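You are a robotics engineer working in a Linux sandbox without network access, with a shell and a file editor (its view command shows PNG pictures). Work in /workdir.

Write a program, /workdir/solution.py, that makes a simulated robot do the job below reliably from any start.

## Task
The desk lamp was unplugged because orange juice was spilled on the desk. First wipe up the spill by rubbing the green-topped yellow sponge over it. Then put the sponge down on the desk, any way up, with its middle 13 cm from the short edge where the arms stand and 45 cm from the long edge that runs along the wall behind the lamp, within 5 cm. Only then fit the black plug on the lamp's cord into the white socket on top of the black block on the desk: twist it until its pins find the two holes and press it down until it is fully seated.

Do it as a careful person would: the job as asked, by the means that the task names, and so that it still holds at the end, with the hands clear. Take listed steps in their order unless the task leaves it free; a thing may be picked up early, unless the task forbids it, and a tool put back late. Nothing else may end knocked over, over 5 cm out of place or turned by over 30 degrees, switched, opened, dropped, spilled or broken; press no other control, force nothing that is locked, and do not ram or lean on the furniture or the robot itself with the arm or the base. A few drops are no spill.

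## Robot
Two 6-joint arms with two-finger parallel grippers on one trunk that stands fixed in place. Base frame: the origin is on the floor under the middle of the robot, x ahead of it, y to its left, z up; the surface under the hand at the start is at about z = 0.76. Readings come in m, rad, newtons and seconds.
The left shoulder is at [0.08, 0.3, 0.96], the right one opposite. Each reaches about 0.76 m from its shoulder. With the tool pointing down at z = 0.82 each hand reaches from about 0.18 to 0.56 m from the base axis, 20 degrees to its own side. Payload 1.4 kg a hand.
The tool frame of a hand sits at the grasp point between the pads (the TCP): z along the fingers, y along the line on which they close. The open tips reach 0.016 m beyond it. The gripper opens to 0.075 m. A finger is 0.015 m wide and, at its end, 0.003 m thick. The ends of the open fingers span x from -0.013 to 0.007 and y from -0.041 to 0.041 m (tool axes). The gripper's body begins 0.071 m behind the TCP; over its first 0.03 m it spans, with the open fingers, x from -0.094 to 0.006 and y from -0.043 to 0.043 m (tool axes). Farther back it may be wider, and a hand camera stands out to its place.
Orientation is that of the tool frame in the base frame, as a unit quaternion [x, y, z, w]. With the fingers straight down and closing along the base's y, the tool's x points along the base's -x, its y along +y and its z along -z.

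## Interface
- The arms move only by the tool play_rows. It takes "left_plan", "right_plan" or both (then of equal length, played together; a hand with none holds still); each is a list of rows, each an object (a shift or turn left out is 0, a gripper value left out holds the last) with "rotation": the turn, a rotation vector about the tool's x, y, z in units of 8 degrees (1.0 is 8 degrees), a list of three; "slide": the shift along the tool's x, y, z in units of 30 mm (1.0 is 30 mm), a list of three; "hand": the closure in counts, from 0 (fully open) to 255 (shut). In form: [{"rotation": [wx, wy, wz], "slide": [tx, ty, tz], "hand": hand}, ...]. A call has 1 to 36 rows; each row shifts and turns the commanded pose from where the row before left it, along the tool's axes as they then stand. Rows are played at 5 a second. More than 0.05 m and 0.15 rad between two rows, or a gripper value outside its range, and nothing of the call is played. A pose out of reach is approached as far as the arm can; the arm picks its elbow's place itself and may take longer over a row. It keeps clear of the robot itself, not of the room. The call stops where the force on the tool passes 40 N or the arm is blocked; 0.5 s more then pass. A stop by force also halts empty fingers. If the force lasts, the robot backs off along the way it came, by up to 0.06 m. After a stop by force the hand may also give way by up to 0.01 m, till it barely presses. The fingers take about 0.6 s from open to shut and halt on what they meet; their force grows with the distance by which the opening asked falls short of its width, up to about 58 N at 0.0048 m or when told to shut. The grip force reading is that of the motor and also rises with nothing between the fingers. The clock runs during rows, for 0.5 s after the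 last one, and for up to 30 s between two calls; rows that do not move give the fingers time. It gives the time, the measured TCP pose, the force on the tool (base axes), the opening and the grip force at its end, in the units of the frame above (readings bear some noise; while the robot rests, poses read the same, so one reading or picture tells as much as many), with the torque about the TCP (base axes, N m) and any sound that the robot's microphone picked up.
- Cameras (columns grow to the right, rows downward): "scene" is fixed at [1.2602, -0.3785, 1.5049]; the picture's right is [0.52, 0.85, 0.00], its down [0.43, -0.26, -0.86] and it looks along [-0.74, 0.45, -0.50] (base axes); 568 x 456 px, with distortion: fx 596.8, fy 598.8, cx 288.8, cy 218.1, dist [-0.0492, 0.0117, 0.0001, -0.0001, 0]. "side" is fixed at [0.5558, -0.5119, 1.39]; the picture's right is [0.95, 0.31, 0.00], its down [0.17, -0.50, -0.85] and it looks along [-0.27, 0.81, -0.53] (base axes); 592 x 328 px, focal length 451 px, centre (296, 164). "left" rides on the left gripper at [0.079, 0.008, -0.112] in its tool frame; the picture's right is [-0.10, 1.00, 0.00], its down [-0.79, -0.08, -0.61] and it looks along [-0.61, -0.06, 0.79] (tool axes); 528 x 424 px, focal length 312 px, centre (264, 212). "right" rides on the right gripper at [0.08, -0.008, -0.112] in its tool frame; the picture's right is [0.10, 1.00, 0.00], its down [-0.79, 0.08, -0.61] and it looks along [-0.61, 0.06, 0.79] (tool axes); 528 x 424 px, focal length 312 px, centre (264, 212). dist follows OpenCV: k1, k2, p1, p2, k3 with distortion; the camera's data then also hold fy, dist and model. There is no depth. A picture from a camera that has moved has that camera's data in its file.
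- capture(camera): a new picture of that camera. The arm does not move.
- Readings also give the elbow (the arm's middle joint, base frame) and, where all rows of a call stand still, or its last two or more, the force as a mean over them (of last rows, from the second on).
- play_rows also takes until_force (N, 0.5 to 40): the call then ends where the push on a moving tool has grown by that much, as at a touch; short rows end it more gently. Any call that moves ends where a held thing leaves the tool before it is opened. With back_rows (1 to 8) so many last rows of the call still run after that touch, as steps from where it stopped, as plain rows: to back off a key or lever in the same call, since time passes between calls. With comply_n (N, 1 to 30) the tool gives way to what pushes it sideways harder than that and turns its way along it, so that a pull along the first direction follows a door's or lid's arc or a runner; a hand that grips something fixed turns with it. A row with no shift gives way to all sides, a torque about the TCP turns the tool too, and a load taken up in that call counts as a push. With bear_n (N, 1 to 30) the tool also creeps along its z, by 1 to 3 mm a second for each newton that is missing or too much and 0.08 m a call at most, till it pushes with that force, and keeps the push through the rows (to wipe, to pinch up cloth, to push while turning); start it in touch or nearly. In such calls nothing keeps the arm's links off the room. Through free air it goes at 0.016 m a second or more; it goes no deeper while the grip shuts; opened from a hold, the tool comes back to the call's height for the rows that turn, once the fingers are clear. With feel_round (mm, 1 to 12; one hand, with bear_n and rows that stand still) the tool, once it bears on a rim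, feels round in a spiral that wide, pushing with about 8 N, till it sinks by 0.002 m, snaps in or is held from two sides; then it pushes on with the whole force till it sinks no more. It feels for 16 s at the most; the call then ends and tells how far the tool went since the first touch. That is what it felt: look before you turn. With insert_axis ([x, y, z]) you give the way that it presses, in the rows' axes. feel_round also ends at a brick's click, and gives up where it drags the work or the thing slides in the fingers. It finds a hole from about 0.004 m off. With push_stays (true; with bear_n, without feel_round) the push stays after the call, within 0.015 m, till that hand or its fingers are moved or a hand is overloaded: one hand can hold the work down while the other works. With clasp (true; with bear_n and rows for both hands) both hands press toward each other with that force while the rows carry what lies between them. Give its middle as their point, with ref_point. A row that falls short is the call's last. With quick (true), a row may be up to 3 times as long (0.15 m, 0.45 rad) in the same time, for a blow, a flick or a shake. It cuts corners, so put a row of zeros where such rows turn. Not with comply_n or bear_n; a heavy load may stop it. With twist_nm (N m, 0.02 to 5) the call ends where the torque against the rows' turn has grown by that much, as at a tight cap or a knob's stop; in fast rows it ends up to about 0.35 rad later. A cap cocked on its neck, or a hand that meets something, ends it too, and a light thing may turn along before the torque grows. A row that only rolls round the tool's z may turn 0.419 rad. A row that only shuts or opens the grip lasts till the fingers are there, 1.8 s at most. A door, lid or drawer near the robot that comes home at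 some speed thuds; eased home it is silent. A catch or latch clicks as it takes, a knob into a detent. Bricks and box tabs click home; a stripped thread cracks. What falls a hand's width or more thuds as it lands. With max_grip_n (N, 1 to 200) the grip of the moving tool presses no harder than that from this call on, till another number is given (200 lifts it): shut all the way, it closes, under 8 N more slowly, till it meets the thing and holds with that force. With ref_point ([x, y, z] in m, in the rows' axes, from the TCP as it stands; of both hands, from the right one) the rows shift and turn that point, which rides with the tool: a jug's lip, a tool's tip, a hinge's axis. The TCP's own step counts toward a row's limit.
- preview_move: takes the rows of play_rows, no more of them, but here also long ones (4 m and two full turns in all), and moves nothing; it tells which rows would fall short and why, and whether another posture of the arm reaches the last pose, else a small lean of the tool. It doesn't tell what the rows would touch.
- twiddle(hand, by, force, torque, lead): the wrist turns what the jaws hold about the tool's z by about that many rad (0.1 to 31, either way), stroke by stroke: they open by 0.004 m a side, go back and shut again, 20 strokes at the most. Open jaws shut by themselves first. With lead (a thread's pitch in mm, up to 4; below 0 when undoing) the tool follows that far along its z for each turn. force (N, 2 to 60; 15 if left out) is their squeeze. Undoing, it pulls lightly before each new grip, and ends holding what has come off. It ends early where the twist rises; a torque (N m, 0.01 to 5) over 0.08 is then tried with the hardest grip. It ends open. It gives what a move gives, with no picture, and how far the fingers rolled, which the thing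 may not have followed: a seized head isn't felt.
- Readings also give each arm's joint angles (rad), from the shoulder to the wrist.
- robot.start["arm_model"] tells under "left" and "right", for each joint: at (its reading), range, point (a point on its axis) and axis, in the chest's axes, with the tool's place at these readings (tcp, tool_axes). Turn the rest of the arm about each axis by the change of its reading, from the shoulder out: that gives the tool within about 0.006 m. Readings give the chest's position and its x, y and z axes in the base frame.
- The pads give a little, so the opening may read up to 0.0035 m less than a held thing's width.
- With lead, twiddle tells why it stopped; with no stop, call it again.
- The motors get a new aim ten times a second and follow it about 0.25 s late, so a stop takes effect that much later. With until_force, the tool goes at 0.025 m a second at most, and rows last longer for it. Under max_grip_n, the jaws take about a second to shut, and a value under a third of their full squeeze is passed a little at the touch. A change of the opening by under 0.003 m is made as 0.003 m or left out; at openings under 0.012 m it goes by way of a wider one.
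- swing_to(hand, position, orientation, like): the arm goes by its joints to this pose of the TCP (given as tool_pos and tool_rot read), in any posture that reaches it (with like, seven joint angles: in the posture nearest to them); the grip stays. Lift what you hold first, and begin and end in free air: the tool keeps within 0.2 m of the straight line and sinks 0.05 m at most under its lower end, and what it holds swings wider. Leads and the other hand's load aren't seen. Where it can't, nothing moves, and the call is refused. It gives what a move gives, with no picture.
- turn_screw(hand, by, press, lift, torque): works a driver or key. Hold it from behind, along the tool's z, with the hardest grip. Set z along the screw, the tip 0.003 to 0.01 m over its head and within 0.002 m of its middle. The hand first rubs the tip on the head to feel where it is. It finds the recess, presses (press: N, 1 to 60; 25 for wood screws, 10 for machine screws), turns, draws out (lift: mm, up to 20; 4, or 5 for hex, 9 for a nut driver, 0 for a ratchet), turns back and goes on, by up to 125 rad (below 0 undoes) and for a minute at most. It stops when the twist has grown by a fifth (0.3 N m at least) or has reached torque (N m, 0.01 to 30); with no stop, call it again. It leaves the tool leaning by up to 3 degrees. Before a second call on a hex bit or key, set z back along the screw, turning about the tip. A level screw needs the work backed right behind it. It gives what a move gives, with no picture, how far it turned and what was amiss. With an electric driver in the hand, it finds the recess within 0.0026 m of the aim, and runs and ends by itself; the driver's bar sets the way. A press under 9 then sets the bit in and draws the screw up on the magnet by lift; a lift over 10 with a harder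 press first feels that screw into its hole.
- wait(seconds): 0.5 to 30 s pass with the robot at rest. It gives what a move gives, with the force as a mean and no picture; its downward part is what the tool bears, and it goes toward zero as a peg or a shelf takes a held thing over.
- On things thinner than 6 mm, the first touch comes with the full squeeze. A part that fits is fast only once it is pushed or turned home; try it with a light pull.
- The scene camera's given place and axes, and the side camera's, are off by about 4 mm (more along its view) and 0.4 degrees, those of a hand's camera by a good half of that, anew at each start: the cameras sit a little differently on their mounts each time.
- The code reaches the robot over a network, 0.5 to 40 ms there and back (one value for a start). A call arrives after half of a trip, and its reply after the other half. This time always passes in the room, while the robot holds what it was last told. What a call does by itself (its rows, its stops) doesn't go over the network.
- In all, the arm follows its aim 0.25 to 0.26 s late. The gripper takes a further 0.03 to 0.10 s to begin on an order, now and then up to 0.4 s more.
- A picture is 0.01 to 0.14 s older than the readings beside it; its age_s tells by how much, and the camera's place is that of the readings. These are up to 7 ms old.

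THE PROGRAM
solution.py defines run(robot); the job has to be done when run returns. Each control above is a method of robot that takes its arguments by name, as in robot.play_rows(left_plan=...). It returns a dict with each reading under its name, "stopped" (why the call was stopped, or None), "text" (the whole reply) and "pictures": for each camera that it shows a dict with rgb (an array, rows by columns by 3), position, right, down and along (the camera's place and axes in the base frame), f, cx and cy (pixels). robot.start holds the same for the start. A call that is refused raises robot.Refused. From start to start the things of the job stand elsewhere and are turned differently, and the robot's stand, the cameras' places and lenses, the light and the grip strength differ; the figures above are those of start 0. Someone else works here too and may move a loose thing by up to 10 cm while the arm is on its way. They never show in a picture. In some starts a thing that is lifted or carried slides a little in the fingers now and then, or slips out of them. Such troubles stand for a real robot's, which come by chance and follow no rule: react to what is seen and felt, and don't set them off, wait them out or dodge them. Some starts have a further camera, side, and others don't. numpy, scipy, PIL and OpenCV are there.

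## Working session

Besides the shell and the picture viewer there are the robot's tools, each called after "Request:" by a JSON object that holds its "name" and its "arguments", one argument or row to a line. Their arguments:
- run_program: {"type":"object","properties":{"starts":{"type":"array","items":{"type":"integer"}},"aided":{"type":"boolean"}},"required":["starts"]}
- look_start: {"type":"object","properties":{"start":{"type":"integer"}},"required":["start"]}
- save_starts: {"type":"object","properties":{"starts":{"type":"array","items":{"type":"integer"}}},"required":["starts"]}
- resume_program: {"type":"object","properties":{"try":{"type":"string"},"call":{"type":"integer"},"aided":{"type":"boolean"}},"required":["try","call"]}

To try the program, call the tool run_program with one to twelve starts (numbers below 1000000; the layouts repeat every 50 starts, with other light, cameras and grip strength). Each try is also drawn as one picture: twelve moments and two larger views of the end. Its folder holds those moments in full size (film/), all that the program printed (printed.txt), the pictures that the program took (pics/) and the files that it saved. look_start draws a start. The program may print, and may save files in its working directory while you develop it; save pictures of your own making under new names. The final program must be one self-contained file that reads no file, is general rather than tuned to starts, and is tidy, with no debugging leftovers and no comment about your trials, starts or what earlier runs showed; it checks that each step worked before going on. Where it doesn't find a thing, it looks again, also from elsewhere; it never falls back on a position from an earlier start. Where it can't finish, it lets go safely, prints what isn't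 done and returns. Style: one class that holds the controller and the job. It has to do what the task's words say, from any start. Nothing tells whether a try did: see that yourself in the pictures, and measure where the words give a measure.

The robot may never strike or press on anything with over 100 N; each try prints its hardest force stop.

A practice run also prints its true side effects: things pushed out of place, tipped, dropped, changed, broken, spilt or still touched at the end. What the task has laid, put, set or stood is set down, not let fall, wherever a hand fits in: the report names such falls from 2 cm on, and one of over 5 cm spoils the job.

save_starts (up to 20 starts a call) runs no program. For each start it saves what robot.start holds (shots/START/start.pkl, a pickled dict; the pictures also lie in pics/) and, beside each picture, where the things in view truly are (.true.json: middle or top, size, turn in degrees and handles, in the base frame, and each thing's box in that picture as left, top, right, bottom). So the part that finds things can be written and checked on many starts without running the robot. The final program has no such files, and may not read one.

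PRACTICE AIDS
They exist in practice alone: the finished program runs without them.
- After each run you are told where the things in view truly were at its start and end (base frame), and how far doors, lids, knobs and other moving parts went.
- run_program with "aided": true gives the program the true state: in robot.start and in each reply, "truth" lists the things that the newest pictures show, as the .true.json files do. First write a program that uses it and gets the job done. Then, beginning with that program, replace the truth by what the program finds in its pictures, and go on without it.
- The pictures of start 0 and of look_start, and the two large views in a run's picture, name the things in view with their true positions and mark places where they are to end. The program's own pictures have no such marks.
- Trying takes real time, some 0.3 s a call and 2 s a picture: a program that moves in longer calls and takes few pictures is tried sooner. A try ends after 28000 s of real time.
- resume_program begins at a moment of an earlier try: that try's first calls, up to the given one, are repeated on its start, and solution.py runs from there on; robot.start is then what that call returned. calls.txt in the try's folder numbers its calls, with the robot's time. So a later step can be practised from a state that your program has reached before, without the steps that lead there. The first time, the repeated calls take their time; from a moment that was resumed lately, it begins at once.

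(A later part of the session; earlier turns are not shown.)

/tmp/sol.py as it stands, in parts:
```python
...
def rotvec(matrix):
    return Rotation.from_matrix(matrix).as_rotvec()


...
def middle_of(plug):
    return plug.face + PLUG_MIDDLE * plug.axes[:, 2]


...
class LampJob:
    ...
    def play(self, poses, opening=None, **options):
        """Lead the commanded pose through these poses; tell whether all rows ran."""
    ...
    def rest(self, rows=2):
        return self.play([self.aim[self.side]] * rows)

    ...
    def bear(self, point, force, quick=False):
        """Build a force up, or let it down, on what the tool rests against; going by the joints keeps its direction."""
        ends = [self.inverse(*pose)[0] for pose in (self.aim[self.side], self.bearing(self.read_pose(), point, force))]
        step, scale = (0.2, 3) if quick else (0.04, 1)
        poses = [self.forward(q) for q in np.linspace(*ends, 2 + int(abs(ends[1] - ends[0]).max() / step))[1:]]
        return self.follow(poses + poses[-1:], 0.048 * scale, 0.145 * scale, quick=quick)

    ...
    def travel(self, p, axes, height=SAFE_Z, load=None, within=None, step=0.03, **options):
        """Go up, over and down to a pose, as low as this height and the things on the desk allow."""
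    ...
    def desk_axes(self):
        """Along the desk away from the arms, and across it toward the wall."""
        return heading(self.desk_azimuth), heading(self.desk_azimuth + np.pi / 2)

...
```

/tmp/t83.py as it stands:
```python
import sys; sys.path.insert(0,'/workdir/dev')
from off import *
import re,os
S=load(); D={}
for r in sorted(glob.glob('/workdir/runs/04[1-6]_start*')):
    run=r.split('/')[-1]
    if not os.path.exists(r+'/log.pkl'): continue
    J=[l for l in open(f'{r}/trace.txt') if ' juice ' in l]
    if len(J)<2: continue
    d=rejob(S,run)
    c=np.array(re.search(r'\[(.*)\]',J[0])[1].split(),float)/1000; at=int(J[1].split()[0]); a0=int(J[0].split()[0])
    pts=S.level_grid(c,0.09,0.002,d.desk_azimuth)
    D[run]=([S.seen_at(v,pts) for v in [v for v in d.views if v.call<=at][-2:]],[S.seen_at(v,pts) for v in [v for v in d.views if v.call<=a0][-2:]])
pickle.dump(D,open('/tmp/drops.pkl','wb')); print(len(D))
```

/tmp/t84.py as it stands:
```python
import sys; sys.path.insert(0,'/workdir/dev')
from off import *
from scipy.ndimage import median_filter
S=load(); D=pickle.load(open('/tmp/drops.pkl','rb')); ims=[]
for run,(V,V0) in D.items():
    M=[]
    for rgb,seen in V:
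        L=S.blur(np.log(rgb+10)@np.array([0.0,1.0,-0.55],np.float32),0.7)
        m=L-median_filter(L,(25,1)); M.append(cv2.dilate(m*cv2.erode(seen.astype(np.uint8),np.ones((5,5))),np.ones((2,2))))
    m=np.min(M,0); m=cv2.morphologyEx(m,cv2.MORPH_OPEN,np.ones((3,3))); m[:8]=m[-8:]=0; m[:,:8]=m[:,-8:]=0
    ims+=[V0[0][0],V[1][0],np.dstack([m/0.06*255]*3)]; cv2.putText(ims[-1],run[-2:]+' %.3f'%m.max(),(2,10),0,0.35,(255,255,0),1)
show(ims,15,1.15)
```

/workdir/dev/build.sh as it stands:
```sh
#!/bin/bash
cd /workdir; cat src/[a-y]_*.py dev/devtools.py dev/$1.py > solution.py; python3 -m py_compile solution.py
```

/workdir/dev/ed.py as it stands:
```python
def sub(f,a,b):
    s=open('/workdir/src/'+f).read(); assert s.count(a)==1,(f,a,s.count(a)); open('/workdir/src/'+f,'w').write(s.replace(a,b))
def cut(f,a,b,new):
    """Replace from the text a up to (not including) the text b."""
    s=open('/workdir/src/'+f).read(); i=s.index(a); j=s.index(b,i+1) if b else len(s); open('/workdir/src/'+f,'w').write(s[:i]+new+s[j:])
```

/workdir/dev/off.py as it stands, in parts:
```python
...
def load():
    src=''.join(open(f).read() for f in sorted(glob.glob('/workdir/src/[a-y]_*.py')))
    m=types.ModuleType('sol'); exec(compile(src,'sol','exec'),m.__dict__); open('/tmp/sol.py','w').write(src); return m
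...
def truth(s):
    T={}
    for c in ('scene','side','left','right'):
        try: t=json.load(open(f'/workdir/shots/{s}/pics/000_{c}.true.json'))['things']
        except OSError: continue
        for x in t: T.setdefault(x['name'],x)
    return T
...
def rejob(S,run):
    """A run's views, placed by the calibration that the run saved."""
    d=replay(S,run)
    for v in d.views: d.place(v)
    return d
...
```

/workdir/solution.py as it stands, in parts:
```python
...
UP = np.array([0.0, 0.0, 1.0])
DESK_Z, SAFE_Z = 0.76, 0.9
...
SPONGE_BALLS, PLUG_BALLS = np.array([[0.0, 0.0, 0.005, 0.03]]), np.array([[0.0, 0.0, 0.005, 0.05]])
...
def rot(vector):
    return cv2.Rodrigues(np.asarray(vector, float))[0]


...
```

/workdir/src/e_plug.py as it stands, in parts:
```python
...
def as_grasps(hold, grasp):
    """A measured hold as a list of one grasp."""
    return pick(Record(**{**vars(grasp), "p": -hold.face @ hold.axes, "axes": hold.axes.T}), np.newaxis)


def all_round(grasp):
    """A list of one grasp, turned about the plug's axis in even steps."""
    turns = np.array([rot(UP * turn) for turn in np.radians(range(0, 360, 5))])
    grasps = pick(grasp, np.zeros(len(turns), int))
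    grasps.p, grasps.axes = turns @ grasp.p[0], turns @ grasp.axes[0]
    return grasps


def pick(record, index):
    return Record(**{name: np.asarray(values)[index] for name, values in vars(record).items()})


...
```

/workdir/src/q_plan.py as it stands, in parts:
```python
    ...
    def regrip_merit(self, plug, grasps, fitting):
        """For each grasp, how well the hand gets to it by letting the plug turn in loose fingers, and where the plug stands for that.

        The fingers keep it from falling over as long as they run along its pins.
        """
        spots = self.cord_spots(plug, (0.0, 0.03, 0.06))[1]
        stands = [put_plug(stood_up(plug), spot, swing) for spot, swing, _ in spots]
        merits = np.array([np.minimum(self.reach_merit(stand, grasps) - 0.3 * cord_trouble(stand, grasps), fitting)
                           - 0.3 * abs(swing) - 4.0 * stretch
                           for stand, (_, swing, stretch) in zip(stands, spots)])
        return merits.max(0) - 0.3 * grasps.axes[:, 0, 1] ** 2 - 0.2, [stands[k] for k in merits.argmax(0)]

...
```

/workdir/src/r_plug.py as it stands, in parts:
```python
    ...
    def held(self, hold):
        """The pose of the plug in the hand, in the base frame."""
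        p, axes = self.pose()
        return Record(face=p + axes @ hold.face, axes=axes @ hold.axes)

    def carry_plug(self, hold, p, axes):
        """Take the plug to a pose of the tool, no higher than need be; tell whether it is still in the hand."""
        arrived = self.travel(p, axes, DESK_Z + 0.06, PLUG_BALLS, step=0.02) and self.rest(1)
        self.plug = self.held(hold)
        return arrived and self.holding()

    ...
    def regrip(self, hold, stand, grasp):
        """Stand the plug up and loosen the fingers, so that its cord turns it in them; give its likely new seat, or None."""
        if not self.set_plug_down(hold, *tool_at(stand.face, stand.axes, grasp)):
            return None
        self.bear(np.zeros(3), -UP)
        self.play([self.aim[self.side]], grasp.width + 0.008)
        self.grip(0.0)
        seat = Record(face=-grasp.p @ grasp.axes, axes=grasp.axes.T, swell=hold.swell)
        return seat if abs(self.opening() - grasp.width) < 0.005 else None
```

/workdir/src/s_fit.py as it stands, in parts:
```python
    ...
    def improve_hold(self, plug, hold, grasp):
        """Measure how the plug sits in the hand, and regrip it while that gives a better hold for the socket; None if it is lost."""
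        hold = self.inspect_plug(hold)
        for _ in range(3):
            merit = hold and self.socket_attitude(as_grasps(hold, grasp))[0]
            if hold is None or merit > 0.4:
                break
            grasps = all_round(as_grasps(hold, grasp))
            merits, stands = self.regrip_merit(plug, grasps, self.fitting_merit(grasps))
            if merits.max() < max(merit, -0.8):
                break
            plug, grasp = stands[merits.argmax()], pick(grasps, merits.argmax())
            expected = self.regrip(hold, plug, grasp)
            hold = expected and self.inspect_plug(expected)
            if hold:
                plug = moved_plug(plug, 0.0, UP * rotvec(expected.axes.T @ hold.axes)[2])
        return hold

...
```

View /tmp/m.png

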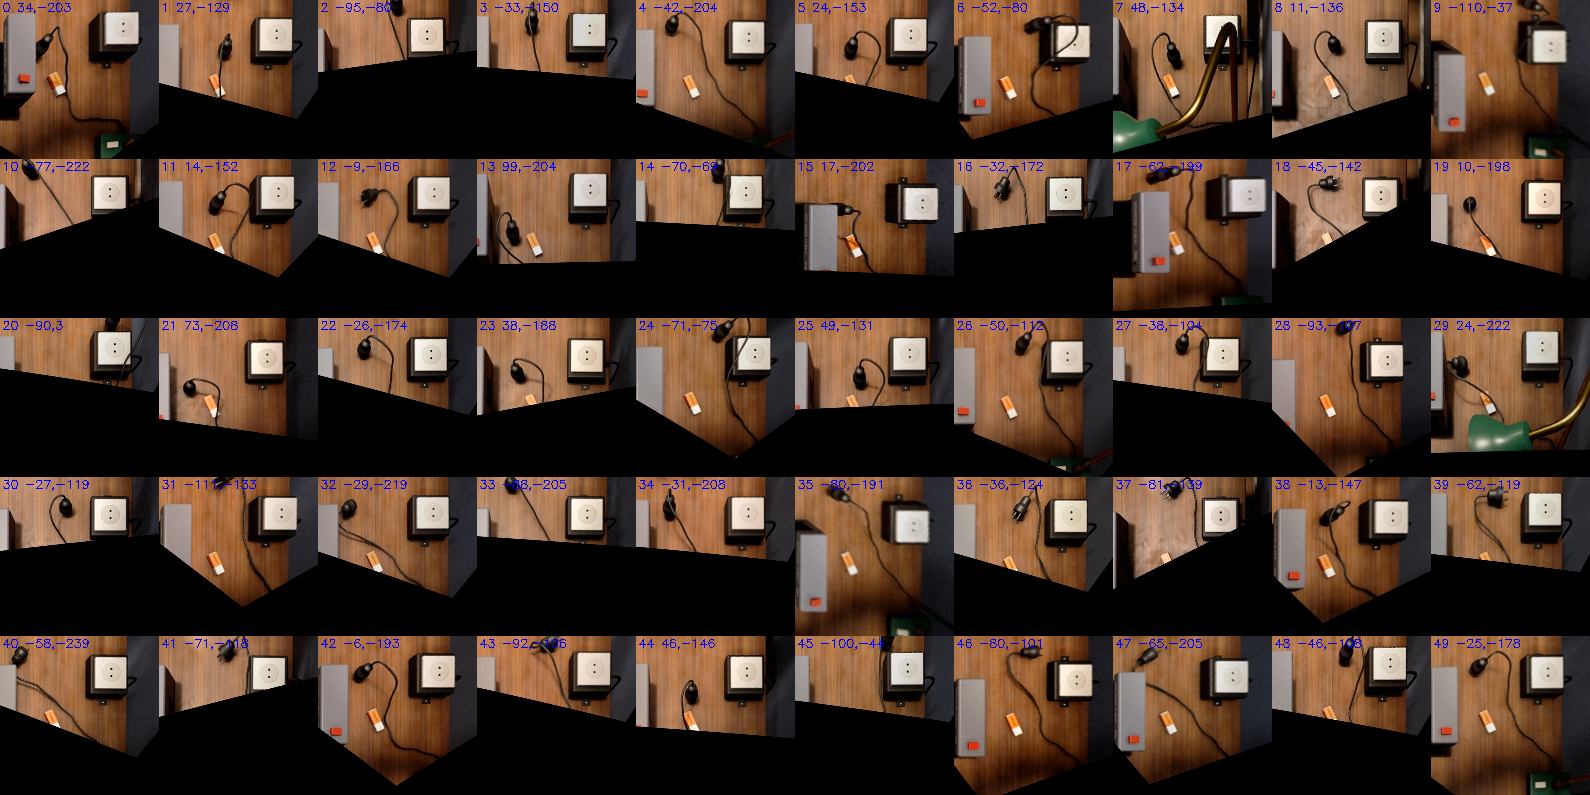

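```bash
cd /workdir && cat /tmp/t12.py; cat /tmp/t81.py; time python3 /tmp/t12.py 4 7 8 11 16 22 28 30 31 43
```

```text
import sys; sys.path.insert(0,'/workdir/dev')
from off import *
import time
S=load(); np.set_printoptions(precision=2,suppress=True,linewidth=200)
LY={12:-61,16:-51,31:-67,36:-58,37:-55,41:-66,18:98,29:129,32:145,39:90,40:150,43:111,46:92,47:127}
G=S.plug_grasps(S.NECK_LEANS[S.NECK_LEANS<=85],range(25,71,5),5)
def setup(s):
    d=S.LampJob(Fake(s)); T=truth(s); d.side='right' if s==7 else 'left'
    d.socket=np.r_[T['desk socket']['centre'][:2],S.SOCKET_Z]; d.desk_azimuth=np.radians(T['desk socket']['yaw']); ex,ey=d.desk_axes(); d.corner=np.r_[d.socket[:2],0.76]-0.33*ex+0.07*ey
    B=np.zeros((141,141),np.uint8); B[66:107,54:75]=1; d.bulky=0.005*cv2.distanceTransform(1-B,cv2.DIST_L2,3)
    d.sponge=S.Record(middle=d.sponge_goal(),yaw=0.0); t=T['lamp plug']
    A=S.rot(S.UP*np.radians(t['yaw']))
    if s in LY: A=S.rot(S.UP*np.radians(LY[s]-90))@S.rot([np.radians(t['tilt']),0,0])
    face=np.array(t['centre'])-0.0105*A[:,2]; plug=S.Record(face=face,axes=A)
    on=S.unit((d.corner+0.593*ex-0.03*ey-face)*[1,1,0]); an=np.linspace(0,np.pi/2,6)[:,None]
    arch=face+0.055*A[:,2]+0.02*(np.sin(an)*A[:,2]+(1-np.cos(an))*on); plug.cord=np.vstack([arch,arch[-1]+np.outer([0.01,0.02,0.03],on)]); d.plug_home=S.middle_of(plug)
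    return d,plug
def desc(d,plug): 
    a=plug.axes; return 'at %s tilt %.0f h %.0f pins %.0f'%((plug.face-d.socket)[:2],np.degrees(np.arccos(np.clip(a[2,2],-1,1))),np.degrees(S.azimuth_of(a[:,2])),np.degrees(S.azimuth_of(a[:,0]))%180)
if __name__=='__main__':
  for s in [int(a) for a in sys.argv[1:]] or range(50):
    d,plug=setup(s)
    t0=time.process_time(); fit=d.fitting_merit(G); g=G; f0=fit; fit=np.maximum(fit,d.regrip_merit(plug,G,fit)[0].reshape(-1,72).max(1).repeat(72)-0.3*G.axes[:,0,1]**8)
    i,m=d.plan_plug(plug,g,fit)
    line=f"{s}{'L' if s in LY else ''} {m:.2f} {'' if g.neck[i] else 'ring'} {np.degrees(g.lean[i]):.0f}{' RG' if fit[i]>f0[i] else ''}"
    if m<0.3:
        line='\n'+line+' r %.2f '%np.linalg.norm((d.socket-d.shoulder())[:2])+desc(d,plug)
        H,tk=d.shift_holds(plug); mm,h,pl=d.plan_shift(d.better_places(plug,g,fit),H,tk)
        line+=f" -> {mm:.2f} take {tk.max():.2f}/{d.pick_merit(plug,S.pick(h,np.newaxis))[0]:.2f} th {np.degrees(h.lean):.0f} {'' if h.neck else 'ring'} {desc(d,pl)} after {pl.merit:.2f} {time.process_time()-t0:.1f}s\n"
    print(line,end=' | ')
import sys; sys.path.insert(0,'/workdir/dev')
from off import *
np.set_printoptions(precision=1,suppress=True,linewidth=220)
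S=load(); d=replay(S,sys.argv[1],upto=int(sys.argv[2]))
N=[k for _,k in d.notes]; plug=S.Record(**N[-3]['plug']); grasp=S.Record(**N[-3]['grasp']); hold=S.Record(**N[-1]['hold']); d.plug_home=S.middle_of(S.Record(**N[0]['plug']))
print('pins az',np.degrees(S.azimuth_of(plug.axes[:,0])),'hand az',np.degrees(S.azimuth_of((plug.axes@grasp.axes)[:,2])))
for name,g in (('planned',S.pick(grasp,np.newaxis)),('held',S.as_grasps(hold,grasp))):
    G=S.all_round(g); fit=d.fitting_merit(G); m,st=d.regrip_merit(plug,G,fit)
    k=np.nonzero(fit>-0.5)[0]
    print(name,'lean',np.degrees(np.arccos(-g.axes[0,2,2]))); print('turn',k*5); print('az',np.degrees(S.azimuth_of((plug.axes@G.axes[k])[:,:,2])).round()); print('fit',fit[k]); print('m',m[k])
    print('y',G.axes[k,0,1]); print('cord',np.array([S.cord_trouble(st[i],S.pick(G,[i]))[0] for i in k]))
    print([ (s[0][:2].round(2),s[1],s[2]) for s in d.cord_spots(plug,(0.0,0.06))[1]])
4 0.95  55 | 7 0.60  65 | 
8 -0.73  65 RG r 0.72 at [ 0.01 -0.14] tilt 0 h 0 pins 79 -> -0.95 take 0.12/0.12 th 68  at [-0.04 -0.12] tilt 0 h 0 pins 47 after -0.31 1.6s
 | 11 0.91  63 | 16L 0.96  55 | 22 0.81  63 | 28 0.96  55 | 30 0.83  63 | 31L 0.35  55 RG | 
43L -0.28  70 r 0.67 at [-0.1 -0.1] tilt 90 h -69 pins 21 -> 0.37 take 0.63/0.63 th 110 ring at [-0.15 -0.01] tilt 90 h -105 pins 165 after 0.37 4.2s
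 | 
real	0m15.113s
user	0m15.100s
sys	0m0.192s
```

```bash
cd /workdir && cat > /tmp/t86.py <<'E'
import sys; sys.path.insert(0,'/workdir/dev')
from off import *
import os
np.set_printoptions(precision=1,suppress=True,linewidth=220,floatmode='fixed')
S=load()
for r in sorted(glob.glob('/workdir/runs/%s'%sys.argv[1])):
    if not os.path.exists(r+'/log.pkl'): continue
    run=r.split('/')[-1]; d=rejob(S,run); prev=None
    for n,k in getattr(d,'notes',[]):
        if 'hold' not in k: continue
        h=S.Record(**k['hold'])
        if hasattr(h,'match'):
            v=d.views[n-1]; p,A=v.tool; t=v.truth.get('lamp plug')
            if t and prev:
                tl=lambda h:np.degrees(np.arccos((A@h.axes)[2,2]))
                print(run,v.call,'tilt expected %.0f fit %.0f true %d'%(tl(prev),tl(h),t['tilt']),'dface',(h.face-prev.face)*1000,'dmid',(S.middle_of(h)-S.middle_of(prev))*1000,'rot',np.degrees(S.rotvec(h.axes@prev.axes.T)),'m%.2f'%h.match)
        prev=h
E
python3 /tmp/t86.py '04[456]_*'
```

```text
044_start24 139 tilt expected 55 fit 54 true 53 dface [-0.3  1.8 -0.3] dmid [-0.1  0.5 -0.4] rot [ 3.9 -0.3  8.5] m0.74
044_start25 124 tilt expected 42 fit 43 true 43 dface [0.1 1.2 0.7] dmid [-0.2  0.5  1.0] rot [-12.9   0.5  -8.6] m0.65
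044_start26 125 tilt expected 41 fit 40 true 40 dface [-0.5  1.1  1.2] dmid [-0.4  0.3  1.1] rot [-3.5 -0.6  1.1] m0.82
044_start27 125 tilt expected 45 fit 56 true 49 dface [ 0.7  1.0 -0.3] dmid [-0.6  0.1  2.6] rot [-4.6 11.3  1.5] m0.72
044_start28 125 tilt expected 10 fit 10 true 10 dface [-0.8 -0.0  1.3] dmid [-0.8 -0.4  1.2] rot [ 0.5 -0.2  1.9] m0.75
044_start33 119 tilt expected 46 fit 49 true 50 dface [-1.0  0.1 -0.4] dmid [-1.5 -0.3  0.4] rot [-0.5  3.2  1.4] m0.77
044_start34 113 tilt expected 49 fit 50 true 49 dface [ 0.4 -0.5  1.0] dmid [ 0.1 -0.5  1.2] rot [0.0 1.2 0.4] m0.69
044_start35 114 tilt expected 49 fit 50 true 51 dface [-0.4  0.5  0.4] dmid [-0.6  0.4  0.6] rot [2.7 1.0 2.7] m0.68
044_start36 122 tilt expected 54 fit 54 true 55 dface [0.1 1.3 1.8] dmid [0.2 0.3 1.8] rot [-3.5 -0.1  1.8] m0.76
044_start38 124 tilt expected 44 fit 45 true 45 dface [-0.1  0.1  0.0] dmid [-0.3  0.2  0.2] rot [2.5 1.0 1.7] m0.63
044_start41 106 tilt expected 45 fit 45 true 45 dface [-0.4  0.6  4.0] dmid [-0.5  0.2  4.2] rot [-4.4  0.4 -1.3] m0.78
044_start42 209 tilt expected 72 fit 76 true 76 dface [-0.8  0.4  1.2] dmid [-1.2  0.0  2.3] rot [-3.7  4.2  0.4] m0.60
045_start31 111 tilt expected 15 fit 16 true 16 dface [-1.2 -0.9  4.1] dmid [-1.3 -0.4  4.2] rot [-5.9  0.6 -6.1] m0.81
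045_start31 218 tilt expected 15 fit 16 true 16 dface [-0.6 -0.3 -0.2] dmid [-0.7 -0.5 -0.0] rot [0.3 0.8 0.8] m0.74
045_start43 429 tilt expected 15 fit 27 true 31 dface [ 2.7  0.7 -0.1] dmid [1.1 0.2 2.8] rot [-4.6 11.9 -0.5] m0.79
045_start43 445 tilt expected 27 fit 29 true 27 dface [-0.2 -0.1 -0.9] dmid [-0.5 -0.3 -0.2] rot [-14.0   1.9  -4.8] m0.77
045_start7 110 tilt expected 29 fit 35 true 32 dface [-0.9  0.2  0.4] dmid [-1.6  0.1  2.2] rot [1.8 6.7 0.9] m0.69
045_start8 117 tilt expected 18 fit 22 true 22 dface [-0.2 -1.3  1.6] dmid [-0.7 -1.7  2.8] rot [-3.4  4.4  0.2] m0.70
045_start8 210 tilt expected 16 fit 17 true 20 dface [0.7 0.4 0.8] dmid [ 0.7 -1.0  0.8] rot [-6.2 -0.4  2.9] m0.54
046_start11 127 tilt expected 26 fit 32 true 33 dface [-5.1  0.2  3.5] dmid [-5.7 -0.1  5.0] rot [-4.4  5.9 -0.8] m0.75
046_start16 168 tilt expected 26 fit 32 true 33 dface [0.2 1.3 0.4] dmid [-0.4  0.7  2.0] rot [-12.9   5.5  -2.5] m0.76
046_start16 231 tilt expected 32 fit 34 true 34 dface [ 1.1 -1.7 -0.2] dmid [ 0.9 -0.7  0.1] rot [ 1.7  1.5 -3.2] m0.77
046_start22 135 tilt expected 22 fit 32 true 24 dface [ 0.4  0.5 -1.3] dmid [-0.6 -0.2  1.3] rot [-0.0 10.2  2.6] m0.75
046_start22 189 tilt expected 30 fit 30 true 29 dface [1.2 0.0 0.6] dmid [ 1.2 -0.5  0.6] rot [2.6 0.1 2.9] m0.59
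046_start22 464 tilt expected 46 fit 51 true 52 dface [-0.0 -0.1  1.1] dmid [-0.1 -0.2  2.4] rot [-4.8  4.4  0.2] m0.69
046_start44 116 tilt expected 48 fit 49 true 49 dface [ 0.4  0.2 -0.3] dmid [ 0.2  0.2 -0.2] rot [ 0.0  0.6 -0.1] m0.70
046_start45 113 tilt expected 49 fit 48 true 49 dface [-0.2 -0.1  0.5] dmid [-0.1 -0.3  0.4] rot [ 2.1 -0.5  2.8] m0.70
046_start47 197 tilt expected 52 fit 56 true 56 dface [ 2.7  2.3 -0.4] dmid [2.0 0.9 0.6] rot [-31.3   3.1 -17.6] m0.79
046_start48 111 tilt expected 49 fit 50 true 50 dface [-0.4  0.2  1.1] dmid [-0.6  0.3  1.4] rot [4.9 1.2 3.6] m0.68
046_start49 119 tilt expected 50 fit 51 true 51 dface [-0.3  1.5  1.0] dmid [-0.5  0.5  1.3] rot [2.5 1.3 6.1] m0.72
046_start7 111 tilt expected 27 fit 29 true 29 dface [-0.7  0.7  2.0] dmid [-0.9  0.4  2.4] rot [1.0 1.8 1.6] m0.66
046_start8 128 tilt expected 17 fit 23 true 23 dface [ 0.6 -0.6  1.3] dmid [ 0.1 -1.0  2.7] rot [-5.1  5.3 -0.4] m0.72
046_start8 171 tilt expected 34 fit 35 true 35 dface [-0.5 -1.1  1.7] dmid [-0.5 -1.2  1.9] rot [2.7 0.4 0.7] m0.72
```

```bash
cd /workdir && python3 - <<'E'
import sys; sys.path.insert(0,'dev')
from ed import *
cut('e_plug.py','def all_round','def pick','''def all_round(*grasps):
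    """Lists of one grasp each, turned about the plug's axis in even steps, as one list."""
    turns = np.tile([rot(UP * turn) for turn in np.radians(range(0, 360, 5))], (len(grasps), 1, 1))
    joined = {name: np.concatenate([getattr(grasp, name) for grasp in grasps]).repeat(72, 0) for name in vars(grasps[0])}
    return Record(**{**joined, "p": (turns @ joined["p"][..., None])[..., 0], "axes": turns @ joined["axes"]})


''')
sub('s_fit.py','all_round(as_grasps(hold, grasp))','all_round(as_grasps(hold, grasp), pick(grasp, np.newaxis))')
sub('q_plan.py','- 0.3 * abs(swing) - 4.0 * stretch\n','- 0.3 * abs(swing) - 7.0 * stretch\n')
sub('r_plug.py','''        self.bear(np.zeros(3), -UP)
        self.play([self.aim[self.side]], grasp.width + 0.008)
''','''        self.play([self.aim[self.side]], grasp.width + 0.008)
''')
sub('r_plug.py','''        """Take the plug to a pose of the tool, no higher than need be; tell whether it is still in the hand."""
        arrived = self.travel(p, axes, DESK_Z + 0.06, PLUG_BALLS, step=0.02) and self.rest(1)
''','''        """Take the plug to a pose of the tool; tell whether it is still in the hand.

        It is carried low, except from the lamp's side, where its cord has to be lifted over the small things there.
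        """
        beyond = (middle_of(self.held(hold)) - self.socket) @ self.desk_axes()[0] > 0.03
        arrived = self.travel(p, axes, DESK_Z + (0.16 if beyond else 0.06), PLUG_BALLS, step=0.02) and self.rest(1)
''')
E
bash dev/build.sh full
```

```text
(no output)
```

Request:
{"name": "run_program", "arguments": {
  "starts": [44,13,7,22,8,21,0,29,15,31],
  "aided": true
}}

```text
start 44: the program ran to its end; ended at 255 s after 188 calls; force stops 0; side effects: none; picture: runs/047_start44/film.png
truly, at the start (base frame, m): sponge middle [0.336, 0.276, 0.776]; desk middle [1.135, -0.18, 0.38], turned 0.0 degrees; lamp plug middle [0.577, 0.234, 0.789], turned -45.0 degrees; desk socket middle [0.53, 0.38, 0.794], turned 0.0 degrees; magnifying glass middle [0.35, -0.26, 0.769], turned 12.0 degrees; ruler middle [0.45, -0.355, 0.761], turned 1.0 degrees; coin middle [0.43, -0.185, 0.761], turned 150.0 degrees; coin middle [0.5, -0.18, 0.761], turned 0.0 degrees; coin middle [0.465, -0.14, 0.761], turned 50.0 degrees; coin middle [0.515, -0.125, 0.761], turned 100.0 degrees; calculator middle [0.65, -0.22, 0.77], turned -8.0 degrees; usb stick middle [0.74, -0.12, 0.764], turned 40.0 degrees; eraser middle [0.65, 0.235, 0.766], turned 25.0 degrees
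truly, at the end (base frame, m): sponge middle [0.334, 0.008, 0.776]; desk middle [1.135, -0.18, 0.38], turned 0.0 degrees; lamp plug middle [0.53, 0.38, 0.816], turned 0.0 degrees; desk socket middle [0.53, 0.38, 0.794], turned 0.0 degrees; magnifying glass middle [0.35, -0.26, 0.769], turned 12.0 degrees; ruler middle [0.45, -0.355, 0.761], turned 1.0 degrees; coin middle [0.43, -0.185, 0.761], turned 150.0 degrees; coin middle [0.465, -0.14, 0.761], turned 50.0 degrees; coin middle [0.5, -0.18, 0.761], turned 0.0 degrees; coin middle [0.515, -0.125, 0.761], turned 100.0 degrees; lamp cord middle [0.658, 0.35, 0.8]; eraser middle [0.65, 0.235, 0.766], turned 25.0 degrees; calculator middle [0.65, -0.22, 0.77], turned -8.0 degrees; note checker middle [0.63, 0.07, 0.804], turned 0.0 degrees
truly, parts that move: note checker switch turns from -12 (shut) to 12 (open) degrees: -12 at the start, -12 to -12 on the way, -12 at the end; desk lamp switch turns from -12 (shut) to 12 (open) degrees: 12 at the start, 12 to 12 on the way, 12 at the end
The job is done.

start 13: the program ran to its end; ended at 201 s after 155 calls; force stops 0; side effects: none; picture: runs/047_start13/film.png
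truly, at the start (base frame, m): sponge middle [0.395, 0.273, 0.776]; desk middle [1.185, -0.18, 0.38], turned 0.0 degrees; lamp plug middle [0.679, 0.176, 0.789], turned -78.0 degrees; desk socket middle [0.58, 0.38, 0.794], turned 0.0 degrees; coin middle [0.48, -0.185, 0.761], turned 150.0 degrees; coin middle [0.515, -0.14, 0.761], turned 50.0 degrees; magnifying glass middle [0.4, -0.26, 0.769], turned 12.0 degrees; coin middle [0.565, -0.125, 0.761], turned 100.0 degrees; coin middle [0.55, -0.18, 0.761], turned 0.0 degrees
truly, at the end (base frame, m): sponge middle [0.383, 0.002, 0.776]; desk middle [1.185, -0.18, 0.38], turned 0.0 degrees; lamp plug middle [0.58, 0.38, 0.816], turned 0.0 degrees; desk socket middle [0.58, 0.38, 0.794], turned 0.0 degrees; magnifying glass middle [0.4, -0.26, 0.769], turned 12.0 degrees; ruler middle [0.5, -0.355, 0.761], turned 1.0 degrees; coin middle [0.48, -0.185, 0.761], turned 150.0 degrees; coin middle [0.515, -0.14, 0.761], turned 50.0 degrees; coin middle [0.55, -0.18, 0.761], turned 0.0 degrees; coin middle [0.565, -0.125, 0.761], turned 100.0 degrees
truly, parts that move: note checker switch turns from -12 (shut) to 12 (open) degrees: -12 at the start, -12 to -12 on the way, -12 at the end; desk lamp switch turns from -12 (shut) to 12 (open) degrees: 12 at the start, 12 to 12 on the way, 12 at the end
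The job is done.

start 7: the program ran to its end; ended at 198 s after 149 calls; force stops 0; side effects: none; picture: runs/047_start7/film.png
truly, at the start (base frame, m): sponge middle [0.547, -0.115, 0.776]; desk middle [0.817, -1.001, 0.38], turned -45.0 degrees; lamp plug middle [0.724, -0.306, 0.789], turned -112.0 degrees; desk socket middle [0.785, -0.177, 0.794], turned -45.0 degrees; coin middle [0.315, -0.506, 0.761], turned 105.0 degrees; magnifying glass middle [0.205, -0.502, 0.769], turned -33.0 degrees; coin middle [0.371, -0.499, 0.761], turned 5.0 degrees; coin middle [0.417, -0.523, 0.761], turned 55.0 degrees; coin middle [0.368, -0.552, 0.761], turned -45.0 degrees
truly, at the end (base frame, m): sponge middle [0.372, -0.307, 0.776]; desk middle [0.817, -1.001, 0.38], turned -45.0 degrees; lamp plug middle [0.785, -0.177, 0.816], turned -45.0 degrees; desk socket middle [0.785, -0.177, 0.794], turned -45.0 degrees; coin middle [0.315, -0.506, 0.761], turned 105.0 degrees; coin middle [0.371, -0.499, 0.761], turned 5.0 degrees; magnifying glass middle [0.205, -0.502, 0.769], turned -33.0 degrees; coin middle [0.417, -0.523, 0.761], turned 55.0 degrees; coin middle [0.368, -0.552, 0.761], turned -45.0 degrees; ruler middle [0.209, -0.64, 0.761], turned -44.0 degrees; note checker middle [0.636, -0.467, 0.804], turned -45.0 degrees
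truly, parts that move: note checker switch turns from -12 (shut) to 12 (open) degrees: -12 at the start, -12 to -12 on the way, -12 at the end; desk lamp switch turns from -12 (shut) to 12 (open) degrees: 12 at the start, 12 to 12 on the way, 12 at the end
The job is done.

start 22: the program ran to its end; ended at 227 s after 175 calls; force stops 0; side effects: none; picture: runs/047_start22/film.png
truly, at the start (base frame, m): sponge middle [0.547, 0.17, 0.776]; desk middle [1.335, -0.28, 0.38], turned 0.0 degrees; lamp plug middle [0.704, 0.106, 0.789], turned 89.0 degrees; desk socket middle [0.73, 0.28, 0.794], turned 0.0 degrees
truly, at the end (base frame, m): sponge middle [0.532, -0.095, 0.776]; desk middle [1.335, -0.28, 0.38], turned 0.0 degrees; lamp plug middle [0.73, 0.28, 0.816], turned 0.0 degrees; desk socket middle [0.73, 0.28, 0.794], turned 0.0 degrees; magnifying glass middle [0.55, -0.36, 0.769], turned 12.0 degrees; coin middle [0.63, -0.285, 0.761], turned 150.0 degrees; coin middle [0.665, -0.24, 0.761], turned 50.0 degrees
truly, parts that move: note checker switch turns from -12 (shut) to 12 (open) degrees: -12 at the start, -12 to -12 on the way, -12 at the end; desk lamp switch turns from -12 (shut) to 12 (open) degrees: 12 at the start, 12 to 12 on the way, 12 at the end
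The job is done.

start 8: the program ran to its end; ended at 446 s after 352 calls; force stops 3, the hardest at 69 N; side effects: none; picture: runs/047_start8/film.png
truly, at the start (base frame, m): sponge middle [0.563, 0.215, 0.776]; desk middle [1.385, -0.23, 0.38], turned 0.0 degrees; lamp plug middle [0.791, 0.194, 0.789], turned -101.0 degrees; desk socket middle [0.78, 0.33, 0.794], turned 0.0 degrees
truly, at the end (base frame, m): sponge middle [0.585, -0.048, 0.776]; desk middle [1.385, -0.23, 0.38], turned 0.0 degrees; lamp plug middle [0.78, 0.33, 0.817], turned 0.0 degrees; desk socket middle [0.78, 0.33, 0.794], turned 0.0 degrees; magnifying glass middle [0.6, -0.31, 0.769], turned 12.0 degrees
truly, parts that move: note checker switch turns from -12 (shut) to 12 (open) degrees: -12 at the start, -12 to -12 on the way, -12 at the end; desk lamp switch turns from -12 (shut) to 12 (open) degrees: 12 at the start, 12 to 12 on the way, 12 at the end
The job is done.

start 21: the program ran to its end; ended at 214 s after 168 calls; force stops 0; side effects: none; picture: runs/047_start21/film.png
truly, at the start (base frame, m): sponge middle [0.383, 0.25, 0.776]; desk middle [1.185, -0.18, 0.38], turned 0.0 degrees; lamp plug middle [0.653, 0.172, 0.789], turned 105.0 degrees; desk socket middle [0.58, 0.38, 0.794], turned 0.0 degrees; coin middle [0.48, -0.185, 0.761], turned 150.0 degrees; coin middle [0.515, -0.14, 0.761], turned 50.0 degrees; magnifying glass middle [0.4, -0.26, 0.769], turned 12.0 degrees; coin middle [0.565, -0.125, 0.761], turned 100.0 degrees; coin middle [0.55, -0.18, 0.761], turned 0.0 degrees; eraser middle [0.7, 0.235, 0.766], turned 25.0 degrees
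truly, at the end (base frame, m): sponge middle [0.383, 0.004, 0.776]; desk middle [1.185, -0.18, 0.38], turned 0.0 degrees; lamp plug middle [0.58, 0.38, 0.816], turned 180.0 degrees; desk socket middle [0.58, 0.38, 0.794], turned 0.0 degrees; magnifying glass middle [0.4, -0.26, 0.769], turned 12.0 degrees; ruler middle [0.5, -0.355, 0.761], turned 1.0 degrees; coin middle [0.48, -0.185, 0.761], turned 150.0 degrees; coin middle [0.515, -0.14, 0.761], turned 50.0 degrees; coin middle [0.55, -0.18, 0.761], turned 0.0 degrees; coin middle [0.565, -0.125, 0.761], turned 100.0 degrees; lamp cord middle [0.669, 0.391, 0.808]
truly, parts that move: note checker switch turns from -12 (shut) to 12 (open) degrees: -12 at the start, -12 to -12 on the way, -12 at the end; desk lamp switch turns from -12 (shut) to 12 (open) degrees: 12 at the start, 12 to 12 on the way, 12 at the end
The job is done.

start 0: the program ran to its end; ended at 180 s after 144 calls; force stops 0; side effects: none; picture: runs/047_start0/film.png
truly, at the start (base frame, m): sponge middle [0.393, 0.258, 0.776]; desk middle [1.185, -0.18, 0.38], turned 0.0 degrees; lamp plug middle [0.614, 0.177, 0.789], turned 6.0 degrees; desk socket middle [0.58, 0.38, 0.794], turned 0.0 degrees; coin middle [0.48, -0.185, 0.761], turned 150.0 degrees; magnifying glass middle [0.4, -0.26, 0.769], turned 12.0 degrees; coin middle [0.515, -0.14, 0.761], turned 50.0 degrees; coin middle [0.565, -0.125, 0.761], turned 100.0 degrees; coin middle [0.55, -0.18, 0.761], turned 0.0 degrees
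truly, at the end (base frame, m): sponge middle [0.384, 0.0, 0.776]; desk middle [1.185, -0.18, 0.38], turned 0.0 degrees; lamp plug middle [0.58, 0.38, 0.816], turned 0.0 degrees; desk socket middle [0.58, 0.38, 0.794], turned 0.0 degrees; magnifying glass middle [0.4, -0.26, 0.769], turned 12.0 degrees; ruler middle [0.5, -0.355, 0.761], turned 1.0 degrees; coin middle [0.48, -0.185, 0.761], turned 150.0 degrees; coin middle [0.515, -0.14, 0.761], turned 50.0 degrees; coin middle [0.55, -0.18, 0.761], turned 0.0 degrees; coin middle [0.565, -0.125, 0.761], turned 100.0 degrees
truly, parts that move: note checker switch turns from -12 (shut) to 12 (open) degrees: -12 at the start, -12 to -12 on the way, -12 at the end; desk lamp switch turns from -12 (shut) to 12 (open) degrees: 12 at the start, 12 to 12 on the way, 12 at the end
The job is done.

start 29: the program ran to its end; ended at 240 s after 184 calls; force stops 0; side effects: none; picture: runs/047_start29/film.png
truly, at the start (base frame, m): sponge middle [0.385, 0.225, 0.776]; desk middle [1.185, -0.23, 0.38], turned 0.0 degrees; lamp plug middle [0.604, 0.108, 0.78], turned 39.0 degrees; desk socket middle [0.58, 0.33, 0.794], turned 0.0 degrees; coin middle [0.48, -0.235, 0.761], turned 150.0 degrees; coin middle [0.515, -0.19, 0.761], turned 50.0 degrees; magnifying glass middle [0.4, -0.31, 0.769], turned 12.0 degrees; coin middle [0.565, -0.175, 0.761], turned 100.0 degrees; coin middle [0.55, -0.23, 0.761], turned 0.0 degrees
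truly, at the end (base frame, m): sponge middle [0.382, -0.045, 0.776]; desk middle [1.185, -0.23, 0.38], turned 0.0 degrees; lamp plug middle [0.58, 0.33, 0.816], turned 0.0 degrees; desk socket middle [0.58, 0.33, 0.794], turned 0.0 degrees; magnifying glass middle [0.4, -0.31, 0.769], turned 12.0 degrees; coin middle [0.48, -0.235, 0.761], turned 150.0 degrees; ruler middle [0.5, -0.405, 0.761], turned 1.0 degrees; coin middle [0.515, -0.19, 0.761], turned 50.0 degrees; coin middle [0.55, -0.23, 0.761], turned 0.0 degrees; coin middle [0.565, -0.175, 0.761], turned 100.0 degrees
truly, parts that move: note checker switch turns from -12 (shut) to 12 (open) degrees: -12 at the start, -12 to -12 on the way, -12 at the end; desk lamp switch turns from -12 (shut) to 12 (open) degrees: 12 at the start, 12 to 12 on the way, 12 at the end
The job is done.

start 15: the program ran to its end; ended at 190 s after 150 calls; force stops 0; side effects: none; picture: runs/047_start15/film.png
truly, at the start (base frame, m): sponge middle [0.384, 0.244, 0.776]; desk middle [1.185, -0.18, 0.38], turned 0.0 degrees; lamp plug middle [0.597, 0.178, 0.789], turned -45.0 degrees; desk socket middle [0.58, 0.38, 0.794], turned 0.0 degrees; coin middle [0.48, -0.185, 0.761], turned 150.0 degrees; coin middle [0.515, -0.14, 0.761], turned 50.0 degrees; magnifying glass middle [0.4, -0.26, 0.769], turned 12.0 degrees; coin middle [0.565, -0.125, 0.761], turned 100.0 degrees; coin middle [0.55, -0.18, 0.761], turned 0.0 degrees
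truly, at the end (base frame, m): sponge middle [0.388, 0.009, 0.776]; desk middle [1.185, -0.18, 0.38], turned 0.0 degrees; lamp plug middle [0.58, 0.38, 0.816], turned 0.0 degrees; desk socket middle [0.58, 0.38, 0.794], turned 0.0 degrees; magnifying glass middle [0.4, -0.26, 0.769], turned 12.0 degrees; ruler middle [0.5, -0.355, 0.761], turned 1.0 degrees; coin middle [0.48, -0.185, 0.761], turned 150.0 degrees; coin middle [0.515, -0.14, 0.761], turned 50.0 degrees; coin middle [0.55, -0.18, 0.761], turned 0.0 degrees; coin middle [0.565, -0.125, 0.761], turned 100.0 degrees; lamp cord middle [0.704, 0.367, 0.799]
truly, parts that move: note checker switch turns from -12 (shut) to 12 (open) degrees: -12 at the start, -12 to -12 on the way, -12 at the end; desk lamp switch turns from -12 (shut) to 12 (open) degrees: 12 at the start, 12 to 12 on the way, 12 at the end
The job is done.

start 31: the program ran to its end; ended at 205 s after 158 calls; force stops 0; side effects: none; picture: runs/047_start31/film.png
truly, at the start (base frame, m): sponge middle [0.525, 0.148, 0.776]; desk middle [1.335, -0.28, 0.38], turned 0.0 degrees; lamp plug middle [0.618, 0.147, 0.778], turned -157.0 degrees; desk socket middle [0.73, 0.28, 0.794], turned 0.0 degrees
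truly, at the end (base frame, m): sponge middle [0.533, -0.096, 0.776]; desk middle [1.335, -0.28, 0.38], turned 0.0 degrees; lamp plug middle [0.73, 0.28, 0.816], turned -180.0 degrees; desk socket middle [0.73, 0.28, 0.794], turned 0.0 degrees; magnifying glass middle [0.55, -0.36, 0.769], turned 12.0 degrees; coin middle [0.63, -0.285, 0.761], turned 150.0 degrees; coin middle [0.665, -0.24, 0.761], turned 50.0 degrees
truly, parts that move: note checker switch turns from -12 (shut) to 12 (open) degrees: -12 at the start, -12 to -12 on the way, -12 at the end; desk lamp switch turns from -12 (shut) to 12 (open) degrees: 12 at the start, 12 to 12 on the way, 12 at the end
The job is done.
```

```bash
cd /workdir; python3 dev/rep.py 047; python3 dev/moved.py '047_*'; python3 dev/rep.py 047 8 | tail -52; sed -i "s#'/workdir/runs/04\[1-6\]_start\*'#'/workdir/runs/'+sys.argv[1]#; s/at=int(J\[1\]/at=int(J[-1]/" /tmp/t83.py; python3 /tmp/t83.py '047_*'; python3 /tmp/t84.py
```

```text
0 : P(t2 m0.74) J22.0 S W put J0.0 P(t4 m0.83) take(50 1.00/c0.0) a0.97 a0.97 s(-0,0,12) s(-1,-1,-14) p19 snap p24 gap0.4 | calls 145
7 : P(t1 m0.83) J20.8 S W put J0.0 P(t1 m0.83) shift-0.10 take(63 0.14/c0.8) a0.78 a0.78 s(3,1,13) s(2,-0,-12) p13 p16 snap p28 p12 p15 gap0.5 | calls 150
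8 : P(t3 m0.88) J30.3 S W put J0.0 P(t3 m0.89) shift-0.87 take(65 -0.14/c0.3) !hand): the held thing left the tool; the comman [] LOST P(t69 m0.72) shift-0.34 take(90 0.86/c0.0) MISSED P(t69 m0.68) shift0.40 take(75 0.87/c0.0) !hand): the held thing left the tool; the comman [] laid P(t70 m0.73) take(78 0.94/c0.1) a0.53 a0.53 s(3,0,14) s(2,-2,1) s(1,-0,-8) gap10.1 take(63 1.00/c0.0) p13 p17 !blocked p28 p12 p15 !force p34 p12 p15 !force p39 !force gap2.5 take(65 1.00/c0.0) p13 p16 !blocked p28 p12 snap p16 gap0.7 | calls 362
13 : P(t2 m0.67) J42.8 S W put J0.0 P(t2 m0.69) take(50 1.00/c0.0) a0.98 a0.98 s(1,0,14) s(3,-1,-12 slip) p18 snap p23 gap0.7 | calls 156
15 : P(t2 m0.79) J25.9 S W put J0.0 P(t2 m0.82) take(50 1.00/c0.0) a1.00 a1.00 s(0,-0,14) s(-2,-4,-10 slip) p17 p21 snap p28 p18 p22 !reach gap0.5 | calls 151
21 : P(t3 m0.67) J37.0 S W put J0.0 P(t3 m0.62) take(60 0.92/c0.1) a0.92 a0.92 s(0,1,12) s(-2,2,-14) p19 snap p24 gap0.3 | calls 169
22 : P(t1 m0.85) J42.5 S W put J0.0 P(t1 m0.87) take(63 1.00/c0.0) a-8.30 laid RGT a0.96 a0.96 s(-2,2,11 slip) s(-0,-0,-13 slip) p15 p19 snap p28 p15 p19 gap0.4 | calls 178
29 : P(t49 m0.70) J41.8 S W put J0.0 P(t47 m0.66) shift0.87 take(ring90 0.93/c0.0) laid P(t51 m0.82) take(60 1.00/c0.0) a0.98 a0.98 s(0,-0,13) s(10,-5,2 slip) s(-3,-1,-12) p17 p21 snap p28 p18 p22 gap0.6 | calls 187
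31 : P(t88 m0.84) J22.3 S W put J0.0 P(t89 m0.89) take(55 0.42/c0.0) a-0.55 laid RGT a0.99 a0.99 s(-1,-1,12) s(-7,-1,-13) p14 p18 snap p28 p14 p17 gap0.4 | calls 161
44 : P(t2 m0.81) J44.6 S W put J2.9 S W put J0.0 P(t2 m0.82) take(50 1.00/c0.0) a1.00 a1.00 s(0,-0,12) s(-3,-0,-11 slip) p18 p23 snap p28 p19 p24 !reach gap0.2 | calls 189
047_start29 plug0 [11, -221, 20] | note checker@138 13mm -2deg plug[-43, -157, 20]; note checker switch@138 14mm 0deg plug[-43, -157, 20]
110 shift -0.87 [739.2 211.6 779.0] tilt 0
110 take True 65 merit -0.14/c0.3
122 took p [788.4 200.3 813.1] az 1 lean 68 F [-4.6, 1.2, 0.9] w 0.0238 ([0.796, 0.193, 0.789], -103.0, 6)
126 ! stopped in row 1 (left hand): the held thing left the tool; the comman []
126 LOST p [722.5 205.5 822.8] az -8 lean 49 F [-1.8, 0.1, 0.2] w 0.0 ([0.726, 0.182, 0.781], -51.0, 70)
150 plug [724.9 196.1 775.7] tilt 69 pins 130 match 0.72 sure 0.28 n5 ([0.726, 0.182, 0.781], -51.0, 70)
150 shift -0.34 [734.9 242.5 779.7] tilt 55
150 take True 90 merit 0.86/c0.0
165 MISSED p [678.6 163.7 887.4] az -39 lean 56 F [2.1, -0.3, -2.4] w 0.0426 ([0.739, 0.198, 0.781], -66.0, 70)
185 plug [738.7 212.0 776.4] tilt 69 pins 120 match 0.68 sure 0.52 n5 ([0.739, 0.198, 0.781], -66.0, 70)
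185 shift 0.40 [732.2 248.8 779.4] tilt 55
185 take True 75 merit 0.87/c0.0
198 took p [738.6 183.9 788.0] az -41 lean 64 F [-8.7, 3.2, 2.2] w 0.0238 ([0.739, 0.199, 0.78], -64.0, 72)
201 ! stopped in row 8 (left hand): the held thing left the tool; the comman []
201 laid p [719.9 227.8 827.4] az -86 lean 46 F [0.4, -0.7, -0.4] w 0.0 ([0.735, 0.232, 0.781], -74.0, 70)
225 plug [738.9 246.8 776.7] tilt 70 pins 110 match 0.73 sure 0.39 n5 ([0.735, 0.232, 0.781], -74.0, 70)
225 take True 78 merit 0.94/c0.1
241 took p [731.2 224.1 786.1] az -83 lean 44 F [-9.3, 1.0, 1.4] w 0.0232 ([0.737, 0.239, 0.78], -78.0, 72)
246 inspect [1.6 0.6 -1.2] [-4.4 1.9 -3.7] 0.74
247 attitude 0.53 tilt 8
247 attitude 0.53 tilt 8
254 sight off [3.1 0.3 13.7] slip 0 track 0 p [777.2 337.4 871.1] az 39 lean 80 F [-1.5, 0.3, 1.9] w 0.0232 ([0.78, 0.329, 0.847], 0.0, 7)
259 sight off [2.4 -1.8 0.8] slip 0 track 0 p [776.7 335.1 858.2] az 38 lean 80 F [-7.5, 0.5, 2.9] w 0.0232 ([0.78, 0.329, 0.835], 0.0, 7)
266 sight off [1.3 -0.0 -7.9] slip 0 track 0 p [776.3 337.1 849.6] az 36 lean 79 F [8.0, -0.1, 1.0] w 0.0235 ([0.778, 0.33, 0.827], 0.0, 4)
280 gap 10.1 match 0.70 p [697.5 340.8 882.5] az -7 lean 61 F [-0.1, -0.3, 1.0] w 0.0751 ([0.778, 0.33, 0.826], 0.0, 4)
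280 take True 63 merit 1.00/c0.0
297 took p [775.4 335.3 850.5] az 0 lean 65 F [-4.6, 0.2, 2.2] w 0.0238 ([0.778, 0.329, 0.826], 0.0, 4)
300 press 13 [2.8, 0.6, 12.8]
301 press 17 [-3.0, 0.3, 14.8]
302 ! stopped in row 2 (left hand): the arm was blocked; the commanded pose []
302 press 28 [-13.3, -1.3, 6.6]
303 press 12 [10.1, 1.1, 8.5]
304 press 15 [14.5, -0.5, 11.3]
305 ! stopped in row 3 (left hand): the force on the tool passed its limit a []
305 press 34 [-12.9, -0.9, -0.1]
306 press 12 [14.1, 0.7, 5.9]
307 press 15 [12.1, 0.5, 9.0]
308 ! stopped in row 4 (left hand): the force on the tool passed its limit a []
308 press 39 [-0.6, -0.3, 11.9]
309 ! stopped in row 1 (left hand): the force on the tool passed its limit a []
322 gap 2.5 match 0.58 p [697.7 341.4 883.7] az -7 lean 61 F [0.0, -0.7, 2.9] w 0.0751 ([0.779, 0.33, 0.821], 0.0, 2)
322 take True 65 merit 1.00/c0.0
341 took p [770.3 333.3 841.7] az 1 lean 67 F [-8.8, -0.5, 2.0] w 0.0244 ([0.78, 0.329, 0.821], 0.0, 2)
344 press 13 [-5.9, -0.9, 12.5]
345 press 16 [2.0, -0.5, 15.4]
346 ! stopped in row 3 (left hand): the arm was blocked; the commanded pose []
346 press 28 [-20.1, -1.2, 6.8]
347 press 12 [7.6, -0.1, 9.5]
348 ! ['heard: snap']
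348 press 16 [10.4, 0.9, 11.5]
362 gap 0.7 match 0.76 p [690.5 341.3 873.8] az -7 lean 58 F [-0.9, -0.4, 2.6] w 0.0751 ([0.78, 0.33, 0.817], 0.0, 1)

10
```

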